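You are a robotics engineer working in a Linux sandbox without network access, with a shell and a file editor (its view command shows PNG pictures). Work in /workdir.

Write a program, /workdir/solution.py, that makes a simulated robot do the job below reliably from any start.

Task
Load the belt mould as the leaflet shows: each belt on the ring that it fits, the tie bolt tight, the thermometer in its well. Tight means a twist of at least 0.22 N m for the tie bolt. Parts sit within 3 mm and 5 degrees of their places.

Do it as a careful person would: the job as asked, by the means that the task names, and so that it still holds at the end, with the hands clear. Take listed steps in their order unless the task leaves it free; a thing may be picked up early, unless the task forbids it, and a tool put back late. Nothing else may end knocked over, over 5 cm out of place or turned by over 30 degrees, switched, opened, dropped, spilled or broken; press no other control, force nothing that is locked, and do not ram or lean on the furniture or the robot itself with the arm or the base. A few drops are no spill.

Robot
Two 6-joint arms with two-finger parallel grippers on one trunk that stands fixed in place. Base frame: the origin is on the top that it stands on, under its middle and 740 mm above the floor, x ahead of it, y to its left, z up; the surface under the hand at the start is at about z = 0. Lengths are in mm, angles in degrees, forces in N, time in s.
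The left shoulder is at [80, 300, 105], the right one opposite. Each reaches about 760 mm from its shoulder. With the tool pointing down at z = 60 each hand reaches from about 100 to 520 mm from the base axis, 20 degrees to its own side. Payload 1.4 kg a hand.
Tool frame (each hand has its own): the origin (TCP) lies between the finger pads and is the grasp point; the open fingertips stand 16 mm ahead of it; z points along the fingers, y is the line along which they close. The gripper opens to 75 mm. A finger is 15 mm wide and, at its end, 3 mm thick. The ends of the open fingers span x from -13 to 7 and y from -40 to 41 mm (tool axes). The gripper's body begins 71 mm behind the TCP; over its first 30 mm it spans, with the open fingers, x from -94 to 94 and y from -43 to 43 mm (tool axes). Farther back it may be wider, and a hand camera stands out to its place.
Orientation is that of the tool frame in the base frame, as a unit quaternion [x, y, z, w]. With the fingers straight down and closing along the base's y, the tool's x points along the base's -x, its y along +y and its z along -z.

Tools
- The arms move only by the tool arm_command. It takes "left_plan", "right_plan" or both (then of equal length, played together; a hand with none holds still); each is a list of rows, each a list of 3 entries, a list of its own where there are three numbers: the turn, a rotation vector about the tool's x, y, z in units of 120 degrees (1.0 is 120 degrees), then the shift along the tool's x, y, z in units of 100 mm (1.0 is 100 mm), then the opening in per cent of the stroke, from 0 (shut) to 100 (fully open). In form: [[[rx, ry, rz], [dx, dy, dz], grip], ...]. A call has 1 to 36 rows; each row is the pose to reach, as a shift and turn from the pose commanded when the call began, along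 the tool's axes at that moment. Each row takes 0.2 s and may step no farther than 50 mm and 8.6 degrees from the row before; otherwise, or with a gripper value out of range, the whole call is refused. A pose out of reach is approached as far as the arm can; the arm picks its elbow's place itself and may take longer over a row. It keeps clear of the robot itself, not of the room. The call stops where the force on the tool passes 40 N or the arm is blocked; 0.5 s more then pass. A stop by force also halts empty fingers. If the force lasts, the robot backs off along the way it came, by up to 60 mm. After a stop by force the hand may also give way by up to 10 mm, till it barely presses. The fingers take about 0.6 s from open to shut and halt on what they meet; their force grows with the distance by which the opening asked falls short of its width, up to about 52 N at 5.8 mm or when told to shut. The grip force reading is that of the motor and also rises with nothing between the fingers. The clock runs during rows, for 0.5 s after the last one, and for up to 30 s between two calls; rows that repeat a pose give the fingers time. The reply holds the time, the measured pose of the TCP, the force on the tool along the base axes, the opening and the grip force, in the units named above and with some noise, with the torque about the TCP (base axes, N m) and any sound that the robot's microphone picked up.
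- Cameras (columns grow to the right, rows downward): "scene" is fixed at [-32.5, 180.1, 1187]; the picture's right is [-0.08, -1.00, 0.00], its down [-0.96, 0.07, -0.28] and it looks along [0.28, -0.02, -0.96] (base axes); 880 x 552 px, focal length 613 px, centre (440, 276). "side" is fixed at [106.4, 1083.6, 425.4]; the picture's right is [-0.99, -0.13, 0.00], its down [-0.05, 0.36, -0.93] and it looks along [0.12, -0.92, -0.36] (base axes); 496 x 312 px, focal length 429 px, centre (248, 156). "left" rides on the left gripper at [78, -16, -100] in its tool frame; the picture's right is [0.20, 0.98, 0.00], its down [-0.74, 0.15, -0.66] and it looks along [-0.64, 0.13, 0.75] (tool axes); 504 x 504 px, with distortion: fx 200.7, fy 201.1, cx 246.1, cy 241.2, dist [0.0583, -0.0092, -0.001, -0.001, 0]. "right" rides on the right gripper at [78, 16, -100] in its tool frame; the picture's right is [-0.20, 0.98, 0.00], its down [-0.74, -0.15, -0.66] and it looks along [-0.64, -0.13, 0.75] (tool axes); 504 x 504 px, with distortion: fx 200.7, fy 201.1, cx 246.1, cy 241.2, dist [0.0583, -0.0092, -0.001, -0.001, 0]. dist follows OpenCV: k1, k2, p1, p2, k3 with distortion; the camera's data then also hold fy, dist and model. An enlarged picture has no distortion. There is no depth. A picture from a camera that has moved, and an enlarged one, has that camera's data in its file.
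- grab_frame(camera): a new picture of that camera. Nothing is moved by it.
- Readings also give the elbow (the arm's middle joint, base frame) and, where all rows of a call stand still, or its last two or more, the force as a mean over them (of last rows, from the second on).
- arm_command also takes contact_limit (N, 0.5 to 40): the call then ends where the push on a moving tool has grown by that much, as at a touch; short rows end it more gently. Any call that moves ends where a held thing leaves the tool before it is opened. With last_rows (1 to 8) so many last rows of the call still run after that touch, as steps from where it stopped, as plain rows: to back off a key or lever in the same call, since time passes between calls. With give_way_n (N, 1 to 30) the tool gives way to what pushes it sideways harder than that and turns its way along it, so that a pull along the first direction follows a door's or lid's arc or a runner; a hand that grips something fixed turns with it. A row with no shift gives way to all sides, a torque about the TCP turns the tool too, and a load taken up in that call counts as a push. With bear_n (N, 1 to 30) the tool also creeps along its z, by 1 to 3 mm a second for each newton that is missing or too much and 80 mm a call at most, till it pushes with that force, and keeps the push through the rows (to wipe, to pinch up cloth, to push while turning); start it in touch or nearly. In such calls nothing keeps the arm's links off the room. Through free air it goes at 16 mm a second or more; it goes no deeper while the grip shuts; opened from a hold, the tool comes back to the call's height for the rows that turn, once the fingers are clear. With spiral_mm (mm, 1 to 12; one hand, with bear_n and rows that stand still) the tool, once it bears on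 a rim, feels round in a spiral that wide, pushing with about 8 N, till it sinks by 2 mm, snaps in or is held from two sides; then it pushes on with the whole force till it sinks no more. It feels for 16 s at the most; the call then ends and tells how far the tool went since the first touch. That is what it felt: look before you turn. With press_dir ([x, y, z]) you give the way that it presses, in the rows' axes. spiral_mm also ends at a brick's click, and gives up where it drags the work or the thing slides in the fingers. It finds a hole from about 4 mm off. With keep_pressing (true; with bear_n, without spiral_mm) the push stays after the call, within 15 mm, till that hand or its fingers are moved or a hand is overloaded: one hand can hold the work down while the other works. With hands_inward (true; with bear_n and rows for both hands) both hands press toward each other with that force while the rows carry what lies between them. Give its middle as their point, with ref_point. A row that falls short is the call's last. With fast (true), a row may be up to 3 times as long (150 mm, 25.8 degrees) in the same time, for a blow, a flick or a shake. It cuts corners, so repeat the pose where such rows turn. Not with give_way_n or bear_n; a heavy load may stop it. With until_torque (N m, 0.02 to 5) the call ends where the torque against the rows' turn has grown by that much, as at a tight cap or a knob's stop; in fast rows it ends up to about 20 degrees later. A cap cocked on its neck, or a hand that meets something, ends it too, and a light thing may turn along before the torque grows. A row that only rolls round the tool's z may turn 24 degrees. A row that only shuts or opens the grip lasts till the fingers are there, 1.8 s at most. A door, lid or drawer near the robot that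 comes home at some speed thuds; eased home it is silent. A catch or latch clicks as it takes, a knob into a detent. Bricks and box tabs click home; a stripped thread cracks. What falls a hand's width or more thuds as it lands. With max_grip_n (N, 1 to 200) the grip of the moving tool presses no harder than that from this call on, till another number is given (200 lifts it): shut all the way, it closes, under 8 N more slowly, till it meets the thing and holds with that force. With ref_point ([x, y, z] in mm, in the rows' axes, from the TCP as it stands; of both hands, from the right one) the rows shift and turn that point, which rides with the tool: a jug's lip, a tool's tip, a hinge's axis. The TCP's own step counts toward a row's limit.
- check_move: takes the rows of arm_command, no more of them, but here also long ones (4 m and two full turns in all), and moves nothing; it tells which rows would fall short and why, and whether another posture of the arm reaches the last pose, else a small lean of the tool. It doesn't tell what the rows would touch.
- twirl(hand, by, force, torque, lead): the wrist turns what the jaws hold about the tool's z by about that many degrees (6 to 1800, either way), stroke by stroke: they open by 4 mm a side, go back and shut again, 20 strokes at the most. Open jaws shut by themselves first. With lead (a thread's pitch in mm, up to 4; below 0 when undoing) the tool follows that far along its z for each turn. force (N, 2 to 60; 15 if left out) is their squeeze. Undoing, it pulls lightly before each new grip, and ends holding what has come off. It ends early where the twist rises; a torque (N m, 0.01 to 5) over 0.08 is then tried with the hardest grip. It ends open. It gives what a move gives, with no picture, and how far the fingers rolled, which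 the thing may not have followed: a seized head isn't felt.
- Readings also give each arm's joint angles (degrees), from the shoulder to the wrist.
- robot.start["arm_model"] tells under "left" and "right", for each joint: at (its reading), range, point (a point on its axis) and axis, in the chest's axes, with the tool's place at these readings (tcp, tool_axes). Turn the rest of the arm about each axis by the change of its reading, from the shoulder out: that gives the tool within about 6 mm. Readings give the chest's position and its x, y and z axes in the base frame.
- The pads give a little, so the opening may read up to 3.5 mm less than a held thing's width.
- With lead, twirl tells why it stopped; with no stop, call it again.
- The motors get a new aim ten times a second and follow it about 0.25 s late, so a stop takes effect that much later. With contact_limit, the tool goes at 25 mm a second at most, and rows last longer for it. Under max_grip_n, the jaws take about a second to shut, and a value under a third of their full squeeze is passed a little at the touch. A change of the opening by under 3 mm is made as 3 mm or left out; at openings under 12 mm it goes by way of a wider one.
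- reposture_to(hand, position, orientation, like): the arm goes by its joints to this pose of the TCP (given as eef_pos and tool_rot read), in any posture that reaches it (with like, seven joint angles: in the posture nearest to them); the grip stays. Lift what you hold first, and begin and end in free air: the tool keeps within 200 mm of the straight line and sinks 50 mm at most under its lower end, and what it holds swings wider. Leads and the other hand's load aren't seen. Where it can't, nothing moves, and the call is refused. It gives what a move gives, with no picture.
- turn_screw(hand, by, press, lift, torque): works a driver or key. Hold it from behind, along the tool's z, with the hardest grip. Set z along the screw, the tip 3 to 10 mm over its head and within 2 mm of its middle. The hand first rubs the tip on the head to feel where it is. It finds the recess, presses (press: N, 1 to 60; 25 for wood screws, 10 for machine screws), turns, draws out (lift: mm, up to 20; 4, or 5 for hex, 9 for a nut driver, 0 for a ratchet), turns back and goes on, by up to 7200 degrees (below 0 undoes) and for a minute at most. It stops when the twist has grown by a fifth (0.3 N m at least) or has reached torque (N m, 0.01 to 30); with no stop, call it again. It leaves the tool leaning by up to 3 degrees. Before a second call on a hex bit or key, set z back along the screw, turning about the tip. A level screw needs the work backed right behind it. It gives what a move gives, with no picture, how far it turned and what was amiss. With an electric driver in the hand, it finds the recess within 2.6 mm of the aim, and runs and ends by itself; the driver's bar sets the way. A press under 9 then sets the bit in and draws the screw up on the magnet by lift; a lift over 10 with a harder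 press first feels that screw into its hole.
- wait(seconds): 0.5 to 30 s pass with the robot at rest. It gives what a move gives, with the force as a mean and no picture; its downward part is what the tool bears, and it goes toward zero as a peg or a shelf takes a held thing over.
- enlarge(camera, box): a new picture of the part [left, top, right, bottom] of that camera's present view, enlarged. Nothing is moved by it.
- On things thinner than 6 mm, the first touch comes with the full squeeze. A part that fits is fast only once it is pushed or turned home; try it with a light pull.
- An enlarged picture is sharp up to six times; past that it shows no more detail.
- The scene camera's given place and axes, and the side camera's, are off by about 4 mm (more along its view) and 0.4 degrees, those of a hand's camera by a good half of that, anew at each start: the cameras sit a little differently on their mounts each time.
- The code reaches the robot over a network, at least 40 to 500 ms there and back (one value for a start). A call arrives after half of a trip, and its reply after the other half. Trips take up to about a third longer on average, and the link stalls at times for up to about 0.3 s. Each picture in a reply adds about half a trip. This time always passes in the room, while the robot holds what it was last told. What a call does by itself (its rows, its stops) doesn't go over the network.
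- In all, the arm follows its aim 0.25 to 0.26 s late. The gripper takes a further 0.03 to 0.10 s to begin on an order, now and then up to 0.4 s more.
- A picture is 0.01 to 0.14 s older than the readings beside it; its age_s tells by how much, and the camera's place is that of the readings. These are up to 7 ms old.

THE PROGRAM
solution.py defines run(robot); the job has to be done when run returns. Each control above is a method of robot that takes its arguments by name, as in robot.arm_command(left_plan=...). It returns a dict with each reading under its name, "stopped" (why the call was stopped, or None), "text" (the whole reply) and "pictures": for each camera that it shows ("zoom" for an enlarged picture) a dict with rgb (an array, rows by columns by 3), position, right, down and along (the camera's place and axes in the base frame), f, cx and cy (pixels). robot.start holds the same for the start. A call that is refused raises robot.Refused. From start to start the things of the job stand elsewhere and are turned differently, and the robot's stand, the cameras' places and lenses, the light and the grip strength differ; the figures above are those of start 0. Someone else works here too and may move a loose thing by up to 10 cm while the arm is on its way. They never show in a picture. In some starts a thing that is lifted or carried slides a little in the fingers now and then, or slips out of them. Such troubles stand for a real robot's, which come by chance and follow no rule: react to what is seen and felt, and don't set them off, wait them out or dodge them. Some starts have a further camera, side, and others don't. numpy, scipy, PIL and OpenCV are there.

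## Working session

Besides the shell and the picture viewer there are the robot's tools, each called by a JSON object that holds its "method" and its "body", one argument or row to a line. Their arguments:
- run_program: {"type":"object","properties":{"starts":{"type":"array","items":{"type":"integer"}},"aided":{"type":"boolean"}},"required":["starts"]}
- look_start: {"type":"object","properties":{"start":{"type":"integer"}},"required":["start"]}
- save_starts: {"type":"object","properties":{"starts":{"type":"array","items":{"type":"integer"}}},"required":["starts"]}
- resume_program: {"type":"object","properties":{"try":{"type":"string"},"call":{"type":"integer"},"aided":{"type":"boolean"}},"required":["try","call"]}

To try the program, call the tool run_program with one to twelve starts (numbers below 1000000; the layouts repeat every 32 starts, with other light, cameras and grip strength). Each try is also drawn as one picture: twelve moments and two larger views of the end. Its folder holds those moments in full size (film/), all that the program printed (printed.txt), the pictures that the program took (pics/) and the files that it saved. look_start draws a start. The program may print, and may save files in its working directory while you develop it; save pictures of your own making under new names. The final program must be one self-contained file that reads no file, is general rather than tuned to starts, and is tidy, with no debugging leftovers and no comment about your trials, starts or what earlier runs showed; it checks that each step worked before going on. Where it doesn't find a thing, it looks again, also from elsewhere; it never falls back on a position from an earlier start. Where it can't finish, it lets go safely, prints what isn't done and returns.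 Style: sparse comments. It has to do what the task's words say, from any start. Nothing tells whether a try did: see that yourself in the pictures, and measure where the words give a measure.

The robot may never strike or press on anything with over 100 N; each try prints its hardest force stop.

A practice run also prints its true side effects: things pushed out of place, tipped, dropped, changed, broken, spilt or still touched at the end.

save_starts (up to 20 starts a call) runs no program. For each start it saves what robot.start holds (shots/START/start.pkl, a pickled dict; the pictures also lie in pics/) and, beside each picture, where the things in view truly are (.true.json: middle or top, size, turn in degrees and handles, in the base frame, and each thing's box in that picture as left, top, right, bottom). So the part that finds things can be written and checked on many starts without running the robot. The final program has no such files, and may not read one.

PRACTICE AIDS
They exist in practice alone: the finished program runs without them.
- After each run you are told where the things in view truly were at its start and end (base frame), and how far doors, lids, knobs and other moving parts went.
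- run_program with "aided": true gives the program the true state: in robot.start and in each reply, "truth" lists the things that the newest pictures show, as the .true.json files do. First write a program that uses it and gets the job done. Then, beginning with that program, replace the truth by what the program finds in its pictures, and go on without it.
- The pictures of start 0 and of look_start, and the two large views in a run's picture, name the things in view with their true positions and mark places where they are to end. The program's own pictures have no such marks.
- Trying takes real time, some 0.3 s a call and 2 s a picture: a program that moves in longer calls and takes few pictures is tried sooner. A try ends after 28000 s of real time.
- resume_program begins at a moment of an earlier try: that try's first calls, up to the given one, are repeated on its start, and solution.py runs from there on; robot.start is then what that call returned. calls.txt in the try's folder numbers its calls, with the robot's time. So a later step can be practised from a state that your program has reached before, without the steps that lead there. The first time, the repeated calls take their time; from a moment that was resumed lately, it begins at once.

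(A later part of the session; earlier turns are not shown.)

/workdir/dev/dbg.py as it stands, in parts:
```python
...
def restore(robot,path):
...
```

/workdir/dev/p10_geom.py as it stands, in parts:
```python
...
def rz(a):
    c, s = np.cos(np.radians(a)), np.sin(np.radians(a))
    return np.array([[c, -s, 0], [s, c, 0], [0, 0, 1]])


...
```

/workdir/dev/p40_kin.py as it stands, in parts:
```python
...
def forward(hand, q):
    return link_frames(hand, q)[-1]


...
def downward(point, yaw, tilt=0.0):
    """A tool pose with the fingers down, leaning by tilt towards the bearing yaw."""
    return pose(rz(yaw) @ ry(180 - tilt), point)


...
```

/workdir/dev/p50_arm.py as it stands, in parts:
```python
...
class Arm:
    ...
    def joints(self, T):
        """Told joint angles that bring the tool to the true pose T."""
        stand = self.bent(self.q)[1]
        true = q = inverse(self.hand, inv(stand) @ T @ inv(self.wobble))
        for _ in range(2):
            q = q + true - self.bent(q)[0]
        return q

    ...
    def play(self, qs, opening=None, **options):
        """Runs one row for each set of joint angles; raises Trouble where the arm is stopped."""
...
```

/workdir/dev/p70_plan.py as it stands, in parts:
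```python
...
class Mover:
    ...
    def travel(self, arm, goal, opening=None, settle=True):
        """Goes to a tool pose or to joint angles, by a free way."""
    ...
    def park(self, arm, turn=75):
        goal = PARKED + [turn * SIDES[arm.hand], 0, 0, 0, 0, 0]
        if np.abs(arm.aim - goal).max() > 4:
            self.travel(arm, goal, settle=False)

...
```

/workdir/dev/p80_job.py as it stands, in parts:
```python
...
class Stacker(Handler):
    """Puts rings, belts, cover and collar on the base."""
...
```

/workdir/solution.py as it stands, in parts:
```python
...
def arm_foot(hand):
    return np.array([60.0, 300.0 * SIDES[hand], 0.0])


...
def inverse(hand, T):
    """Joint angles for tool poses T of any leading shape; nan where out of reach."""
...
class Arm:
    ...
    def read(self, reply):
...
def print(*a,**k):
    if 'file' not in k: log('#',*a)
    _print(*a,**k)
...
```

{"method": "resume_program", "body": {
  "try": "015_start0",
  "call": 71
}}

```text
start 0: the program ran to its end; ended at 402 s after 85 calls; force stops 0; side effects: none; picture: runs/016_start0/film.png
truly, at the start (base frame, mm): largest mould ring middle [167.0, 234.0, 13.0], turned -67.0 degrees; uncured belt middle [151.0, 83.0, 6.0], turned -8.0 degrees; large mould ring middle [423.0, 148.0, 13.0], turned -117.0 degrees; uncured belt middle [555.0, -265.0, 6.0], turned 108.0 degrees; medium mould ring middle [320.0, 329.0, 13.0], turned -162.0 degrees; uncured belt middle [462.0, -383.0, 6.0], turned 103.0 degrees; small mould ring middle [383.0, 523.0, 13.0], turned 25.0 degrees; uncured belt middle [411.0, 18.0, 6.0], turned 110.0 degrees; smallest mould ring middle [172.0, 412.0, 13.0], turned -86.0 degrees; uncured belt middle [321.0, -124.0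, 6.0], turned 156.0 degrees; mould cover middle [476.0, 253.0, 10.0], turned 76.0 degrees; thrust collar middle [486.0, -29.0, 8.0], turned 46.0 degrees; dial thermometer middle [606.0, -382.0, 34.0], turned -117.0 degrees; tie bolt middle [301.0, -312.0, 12.0], turned 32.0 degrees; bolt holder middle [455.0, -230.0, 45.0], turned -90.0 degrees; mould base middle [305.0, 100.0, 24.0], turned -90.0 degrees
truly, at the end (base frame, mm): largest mould ring middle [305.0, 100.0, 31.0], turned -115.0 degrees; uncured belt middle [305.0, 100.0, 32.0], turned 16.0 degrees; large mould ring middle [306.0, 99.0, 52.0], turned -138.0 degrees; uncured belt middle [306.0, 99.0, 53.0], turned 161.0 degrees; medium mould ring middle [306.0, 99.0, 73.0], turned 155.0 degrees; uncured belt middle [306.0, 99.0, 74.0], turned 164.0 degrees; small mould ring middle [383.0, 523.0, 13.0], turned 23.0 degrees; uncured belt middle [411.0, 18.0, 6.0], turned 110.0 degrees; smallest mould ring middle [172.0, 412.0, 13.0], turned -86.0 degrees; uncured belt middle [321.0, -124.0, 6.0], turned 156.0 degrees; mould cover middle [476.0, 253.0, 10.0], turned 76.0 degrees; thrust collar middle [486.0, -29.0, 8.0], turned 46.0 degrees; dial thermometer middle [606.0, -382.0, 34.0], turned -117.0 degrees; tie bolt middle [301.0, -312.0, 12.0], turned 32.0 degrees; medium box of flat belts middle [665.0, 650.0, 50.0], turned -87.0 degrees; mould base middle [305.0, 100.0, 24.0], turned -90.0 degrees
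ring 54 left off [0.3 0.1 0.2] 0.4
belt 54 right off [ 0.6 -0.1 -0.3] 0.3
ring 48 left off [-0.6  0.1  0.8] 0.7
belt 48 right off [ 0.8  0.2 -0.1] 0.4
the grip on ring 42 failed
```

```bash
cd /workdir && ./lg 016 'see .* OK' | tail -50; ./vv 016 400 4 148-160
```

```text
c92 # ring 54 left off [0.3 0.1 0.2] 0.4
c92 checkpoint ring54
c92 pick belt 54 right axis [-0.3 0 -1.] at [2 25.4 21.]
c94 settle right 22 err [-2 -1.8 -0.6] 0.3 q [2 48 49 67 -3 3.] F [5.3, 0.2, 1.3] w 14.8
c96 settle right 2 err [1.3 -0.9 -3.4] 0.3 q [2 48 56 60 -2 3.] F [3.4, 0.1, 0.1] w 14.8
c98 settle right 4 err [-0.5 1.4 3.] 0.2 q [2 48 59 56 -3 3.] F [-2.4, -0.4, -0.2] w 14.8
c99 grip (0,) {'max_grip_n': 12} 2.9 17.2
c101 settle right 19 err [0.1 0.4 0.8] 0.1 q [56 42 48 72 0 -2.] F [2.7, 3.4, 1.1] w 2.9
c103 settle right 3 err [0.2 -1.4 0.8] 0.2 q [57 40 56 65 -2 -2.] F [-3.4, -6.0, -2.4] w 2.9
c105 settle right 1 err [-1.3 -0.8 1.] 0.2 q [57 39 57 65 -3 -2.] F [1.4, 1.5, 0.3] w 2.9
c107 settle right 1 err [-0.4 0.5 -0.1] 0.2 q [58 40 57 65 -3 -1.] F [1.5, 0.9, 1.0] w 2.9
c109 settle right 5 err [0.2 0 0.7] 0.4 q [58 39 60 62 -3 -1.] F [-0.1, -0.3, 0.1] w 2.9
c110 grip (7.3,) {} 7.8 0.0
c111 settle right 5 err [0.1 0.6 2.3] 0.4 q [58 40 52 69 -3 -2.] F [0.1, 1.2, 1.2] w 7.8
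c112 # belt 54 right off [0.6 -0.1 -0.3] 0.3
c112 checkpoint belt54
c112 pick ring 48 left axis [-0.2 0 -1.] at [1.5 0 25.1]
c114 settle left 16 err [2.1 -0.1 0.7] 0.3 q [7 -3 117 54 -2 3.] F [0.3, -0.6, 0.9] w 53.3
c116 settle left 3 err [-0.4 -1 0.9] 0.3 q [7 -2 123 46 -2 4.] F [-0.1, 0.2, -0.6] w 53.3
c118 settle left 4 err [-0.2 -0.8 -0.3] 0.3 q [7 0 126 41 -2 4.] F [-2.2, 0.6, -0.7] w 53.3
c119 grip (0,) {'max_grip_n': 30} 39.0 30.3
c121 settle left 12 err [0.5 -0.9 0.1] 0.1 q [-39 8 97 62 -2 -3.] F [0.4, -0.2, 0.0] w 39.0
c123 settle left 3 err [-0.6 0.9 -0.6] 0.5 q [-40 8 102 58 -2 -3.] F [-0.2, -0.6, -0.9] w 39.0
c125 settle left 1 err [-1 -1 -0.7] 0.3 q [-40 8 102 58 -1 -3.] F [-0.5, 1.2, -1.5] w 39.0
c127 settle left 4 err [-0.9 0.3 1.3] 0.2 q [-40 8 104 56 -2 -3.] F [-0.5, 1.0, -0.2] w 39.0
c128 grip (np.float64(52.0),) {} 52.0 0.0
c129 settle left 5 err [0.7 -0.1 1.] 0.5 q [-39 7 98 62 -2 -3.] F [1.1, -0.5, -1.3] w 52.0
c130 see left belt 54 no sup 0.61 sh 0.52 moved [-0.8 0.5 0.] 0.1
c130 # ring 48 left off [-0.6 0.1 0.8] 0.7
c130 checkpoint ring48
c130 pick belt 48 right axis [-0.3 0 -0.9] at [3.2 22.4 21.]
c132 settle right 16 err [-0.3 -1.1 -0.9] 0.2 q [-14 21 92 45 -1 -3.] F [2.4, -1.2, 0.8] w 15.6
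c134 settle right 3 err [0.6 0.4 1.2] 0.2 q [-14 22 97 39 -1 -3.] F [-1.2, 0.0, -0.5] w 15.6
c136 settle right 4 err [-0 0.4 2.4] 0.2 q [-14 23 100 35 -1 -3.] F [-2.7, 0.7, -0.7] w 15.6
c137 grip (0,) {'max_grip_n': 12} 3.4 12.3
c139 settle right 26 err [-0.1 0.1 -1.] 0.3 q [56 36 56 66 0 -2.] F [-1.5, -4.1, -2.6] w 3.1
c141 settle right 3 err [0.6 -1.8 -1.1] 0.2 q [58 32 66 57 -3 -1.] F [3.2, 5.1, 2.2] w 3.1
c143 settle right 1 err [-0.5 -0.7 3.5] 0.2 q [58 32 65 58 -4 -1.] F [-2.4, -4.0, -2.0] w 3.1
c145 settle right 5 err [0.9 0.7 1.] 0.3 q [58 32 69 54 -4 -1.] F [0.4, 1.0, 0.9] w 3.1
c146 grip (7.3,) {} 7.8 0.0
c147 settle right 5 err [-0.4 0.6 -0.6] 0.2 q [58 32 62 61 -4 -1.] F [-0.8, -3.5, -2.8] w 7.8
c148 # belt 48 right off [0.8 0.2 -0.1] 0.4
c148 checkpoint belt48
c148 pick ring 42 left axis [-0.2 0 -1.] at [1.5 0 25.1]
c150 settle left 14 err [-1.3 -0.6 0.5] 0.3 q [35 25 83 59 -1 2.] F [0.5, 0.2, -0.7] w 46.0
c152 settle left 3 err [0.8 0.4 1.9] 0.4 q [36 27 88 53 -1 2.] F [2.8, 1.1, -0.6] w 46.0
c154 settle left 4 err [-0.8 -0.1 -2.6] 0.3 q [36 28 92 48 -1 2.] F [-1.9, -1.9, -0.2] w 46.0
c155 grip (0,) {'max_grip_n': 30} 40.8 30.3
c156 grip (np.float64(46.0),) {} 45.8 0.1
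c156 # the grip on ring 42 failed
```

View /workdir/m.png

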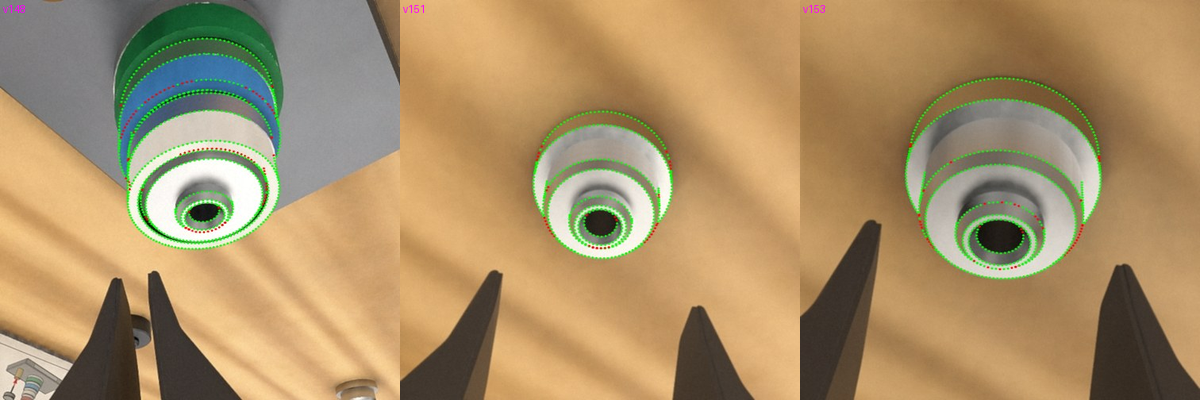

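```bash
cd /workdir && cat > dev/e8.py <<'E'

def run(robot):
    table=restore(robot,'/workdir/runs/012_start0/ck_cal.pkl');st=Stacker(table)
    arm=table.arms['left'];st.park(table.arms['right'])
    def prof(a,b,n,per=1): return np.linspace(a,b,n)*(-1)**(np.arange(n)[::-1]//per)
    P={'cur':prof(1.3,.5,7),'2-.5x7':prof(2,.5,7),'2-.3x14':prof(2,.3,14),'1.4-.2x20':prof(1.4,.2,20),'slow':prof(1.0,.1,20,2),'3-.4x14':prof(3,.4,14),'none':np.zeros(1)}
    rnd=np.random.default_rng(0);out=[]
    for r,tilt in ((230,0),(400,10),(540,20)):
        T=downward(arm.foot+rz(25)@[r,0,110],25,tilt)
        st.travel(arm,T);q0=arm.joints(T)
        for k in range(10):
            for name,p in P.items():
                q=q0+rnd.normal(size=6)*1.5
                qs=list(np.linspace(arm.aim,q,4)[1:])+[q+s*np.array([.7,1,-1,.7,.7,.6]) for s in p]+[q]
                arm.play(qs)
                out.append((r,name,arm.q-q,arm.told[:3,3]-forward('left',q)[:3,3]))
    pickle.dump(out,open('out.pkl','wb'))
E
./mk e8; ls runs/012_start0/*.pkl
```

```text
runs/012_start0/ck_cal.pkl
```

{"method": "resume_program", "body": {
  "try": "012_start0",
  "call": 32
}}

```text
start 0: the program crashed; ended at 673 s after 143 calls; force stops 0; side effects: none; picture: runs/017_start0/film.png
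truly, at the start (base frame, mm): largest mould ring middle [167.0, 234.0, 13.0], turned -67.0 degrees; uncured belt middle [151.0, 83.0, 6.0], turned -8.0 degrees; large mould ring middle [423.0, 148.0, 13.0], turned -117.0 degrees; uncured belt middle [555.0, -265.0, 6.0], turned 108.0 degrees; medium mould ring middle [320.0, 329.0, 13.0], turned -162.0 degrees; uncured belt middle [462.0, -383.0, 6.0], turned 103.0 degrees; small mould ring middle [383.0, 523.0, 13.0], turned 25.0 degrees; uncured belt middle [411.0, 18.0, 6.0], turned 110.0 degrees; smallest mould ring middle [172.0, 412.0, 13.0], turned -86.0 degrees; uncured belt middle [321.0, -124.0, 6.0], turned 156.0 degrees; mould cover middle [476.0, 253.0, 10.0], turned 76.0 degrees; thrust collar middle [486.0, -29.0, 8.0], turned 46.0 degrees; dial thermometer middle [606.0, -382.0, 34.0], turned -117.0 degrees; tie bolt middle [301.0, -312.0, 12.0], turned 32.0 degrees; bolt holder middle [455.0, -230.0, 45.0], turned -90.0 degrees; mould base middle [305.0, 100.0, 24.0], turned -90.0 degrees
truly, at the end (base frame, mm): largest mould ring middle [167.0, 234.0, 13.0], turned -67.0 degrees; uncured belt middle [151.0, 83.0, 6.0], turned -8.0 degrees; large mould ring middle [423.0, 148.0, 13.0], turned -117.0 degrees; uncured belt middle [555.0, -265.0, 6.0], turned 108.0 degrees; medium mould ring middle [320.0, 329.0, 13.0], turned -162.0 degrees; uncured belt middle [462.0, -383.0, 6.0], turned 103.0 degrees; small mould ring middle [383.0, 523.0, 13.0], turned 25.0 degrees; uncured belt middle [411.0, 18.0, 6.0], turned 110.0 degrees; smallest mould ring middle [172.0, 412.0, 13.0], turned -86.0 degrees; uncured belt middle [321.0, -124.0, 6.0], turned 156.0 degrees; mould cover middle [476.0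, 253.0, 10.0], turned 76.0 degrees; thrust collar middle [486.0, -29.0, 8.0], turned 46.0 degrees; dial thermometer middle [606.0, -382.0, 34.0], turned -117.0 degrees; tie bolt middle [301.0, -312.0, 12.0], turned 32.0 degrees; medium box of flat belts middle [665.0, 650.0, 50.0], turned -87.0 degrees; mould base middle [305.0, 100.0, 24.0], turned -90.0 degrees
Traceback (most recent call last):
  File "solution.py", line 1765, in run
    st.travel(arm,T);q0=arm.joints(T)
    ~~~~~~~~~^^^^^^^
  File "solution.py", line 1378, in travel
    raise Trouble(f'{arm.hand} arm cannot reach')
<run_path>.Trouble: left arm cannot reach
```

```bash
cd /workdir && sed -i 's/((230,0),(400,10),(540,20))/((230,0),(400,10),(540,30))/; s/^    pickle.dump(out/        pickle.dump(out/' dev/e8.py && ./mk e8 && python -c "
import sys;sys.path.insert(0,'.')
import os;os.chdir('/tmp')
exec(open('/workdir/solution.py').read())
print(inverse('left',downward(arm_foot('left')+rz(25)@[540,0,110],25,30)))"
```

```text
[25.  46.5 45.1 58.4  0.  -0. ]
```

{"method": "resume_program", "body": {
  "try": "012_start0",
  "call": 32
}}

```text
start 0: the program crashed; ended at 699 s after 150 calls; force stops 0; side effects: none; picture: runs/018_start0/film.png
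truly, at the start (base frame, mm): largest mould ring middle [167.0, 234.0, 13.0], turned -67.0 degrees; uncured belt middle [151.0, 83.0, 6.0], turned -8.0 degrees; large mould ring middle [423.0, 148.0, 13.0], turned -117.0 degrees; uncured belt middle [555.0, -265.0, 6.0], turned 108.0 degrees; medium mould ring middle [320.0, 329.0, 13.0], turned -162.0 degrees; uncured belt middle [462.0, -383.0, 6.0], turned 103.0 degrees; small mould ring middle [383.0, 523.0, 13.0], turned 25.0 degrees; uncured belt middle [411.0, 18.0, 6.0], turned 110.0 degrees; smallest mould ring middle [172.0, 412.0, 13.0], turned -86.0 degrees; uncured belt middle [321.0, -124.0, 6.0], turned 156.0 degrees; mould cover middle [476.0, 253.0, 10.0], turned 76.0 degrees; thrust collar middle [486.0, -29.0, 8.0], turned 46.0 degrees; dial thermometer middle [606.0, -382.0, 34.0], turned -117.0 degrees; tie bolt middle [301.0, -312.0, 12.0], turned 32.0 degrees; bolt holder middle [455.0, -230.0, 45.0], turned -90.0 degrees; mould base middle [305.0, 100.0, 24.0], turned -90.0 degrees
truly, at the end (base frame, mm): largest mould ring middle [167.0, 234.0, 13.0], turned -67.0 degrees; uncured belt middle [151.0, 83.0, 6.0], turned -8.0 degrees; large mould ring middle [423.0, 148.0, 13.0], turned -117.0 degrees; uncured belt middle [555.0, -265.0, 6.0], turned 108.0 degrees; medium mould ring middle [320.0, 329.0, 13.0], turned -162.0 degrees; uncured belt middle [462.0, -383.0, 6.0], turned 103.0 degrees; small mould ring middle [383.0, 523.0, 13.0], turned 25.0 degrees; uncured belt middle [411.0, 18.0, 6.0], turned 110.0 degrees; smallest mould ring middle [172.0, 412.0, 13.0], turned -86.0 degrees; uncured belt middle [321.0, -124.0, 6.0], turned 156.0 degrees; mould cover middle [476.0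, 253.0, 10.0], turned 76.0 degrees; thrust collar middle [486.0, -29.0, 8.0], turned 46.0 degrees; dial thermometer middle [606.0, -382.0, 34.0], turned -117.0 degrees; tie bolt middle [301.0, -312.0, 12.0], turned 32.0 degrees; medium box of flat belts middle [665.0, 650.0, 50.0], turned -87.0 degrees
Traceback (most recent call last):
  File "solution.py", line 1770, in run
    arm.play(qs)
    ~~~~~~~~^^^^
  File "solution.py", line 1040, in play
    self.read(self.robot.arm_command(**{f'{self.hand}_plan': rows}, **options))
              ~~~~~~~~~~~~~~~~~~~~~~^^^^^^^^^^^^^^^^^^^^^^^^^^^^^^^^^^^^^^^^^^
  File "solution.py", line 1694, in g
    NCALL[0]+=1;r=f(**kw);s.last=r;return r
                  ~^^^^^^
Refused: row 5 steps farther than a row can; nothing moved
```

```bash
cd /workdir && python -c "
import pickle,numpy as np
np.set_printoptions(precision=2,suppress=True,linewidth=200)
o=pickle.load(open('runs/018_start0/out.pkl','rb'))
for r in (230,400,540):
  for n in dict.fromkeys(x[1] for x in o):
    a=np.array([np.r_[x[2],x[3]] for x in o if x[0]==r and x[1]==n])
    if len(a): print(r,n.ljust(10),'mean',a.mean(0),'sd',a.std(0))
"
```

```text
230 cur        mean [-0.04  0.26 -0.09 -0.17 -0.03 -0.14  1.27  0.29 -0.67] sd [0.11 0.19 0.35 0.26 0.06 0.11 0.9  0.66 0.97]
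230 2-.5x7     mean [ 0.03  0.08  0.09 -0.14 -0.06 -0.08  0.3  -0.01 -0.67] sd [0.15 0.14 0.12 0.1  0.05 0.16 0.66 0.74 0.49]
230 2-.3x14    mean [-0.04  0.13 -0.08 -0.17 -0.01 -0.18  1.21  0.21 -0.27] sd [0.07 0.17 0.24 0.18 0.05 0.09 0.76 0.39 0.74]
230 1.4-.2x20  mean [ 0.02  0.17 -0.   -0.23  0.03 -0.18  0.82  0.48 -0.85] sd [0.08 0.11 0.12 0.12 0.07 0.11 0.46 0.49 0.48]
230 slow       mean [ 0.02  0.16 -0.1  -0.12 -0.04 -0.13  0.92  0.25 -0.29] sd [0.08 0.14 0.14 0.09 0.05 0.14 0.72 0.33 0.51]
230 3-.4x14    mean [ 0.02  0.06  0.04 -0.12  0.01 -0.05  0.45  0.21 -0.5 ] sd [0.11 0.13 0.16 0.14 0.08 0.14 0.3  0.69 0.57]
230 none       mean [ 0.12 -0.05 -0.04 -0.1  -0.13 -0.22  0.51  0.24  0.3 ] sd [0.35 0.41 0.44 0.32 0.51 0.41 2.22 2.48 1.66]
400 cur        mean [ 0.1   0.07 -0.07  0.05 -0.    0.04 -0.27  0.7  -0.17] sd [0.1  0.24 0.44 0.28 0.07 0.14 0.98 0.76 0.92]
400 2-.5x7     mean [ 0.04  0.22 -0.35  0.2   0.01  0.05  0.36  0.56  0.03] sd [0.11 0.21 0.5  0.3  0.09 0.09 0.79 1.14 1.59]
400 2-.3x14    mean [ 0.01  0.1  -0.06 -0.04  0.04 -0.05  0.38  0.36 -0.38] sd [0.05 0.29 0.28 0.17 0.09 0.05 0.67 0.31 1.73]
400 1.4-.2x20  mean [ 0.09 -0.07  0.03 -0.01 -0.02 -0.06 -0.34  0.36  0.38] sd [0.08 0.18 0.27 0.16 0.08 0.08 0.69 0.82 0.84]
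400 slow       mean [ 0.06  0.   -0.02 -0.01  0.04 -0.07 -0.2   0.55  0.02] sd [0.08 0.12 0.24 0.14 0.06 0.11 0.95 0.44 1.23]
400 3-.4x14    mean [ 0.1  -0.    0.02 -0.03  0.01  0.03 -0.3   0.76 -0.  ] sd [0.07 0.25 0.44 0.3  0.07 0.08 0.86 0.55 1.78]
400 none       mean [ 0.11 -0.58  0.   -0.02  0.06 -0.02 -0.14  0.9   3.95] sd [0.27 0.57 0.36 0.32 0.46 0.29 1.63 2.81 4.06]
```

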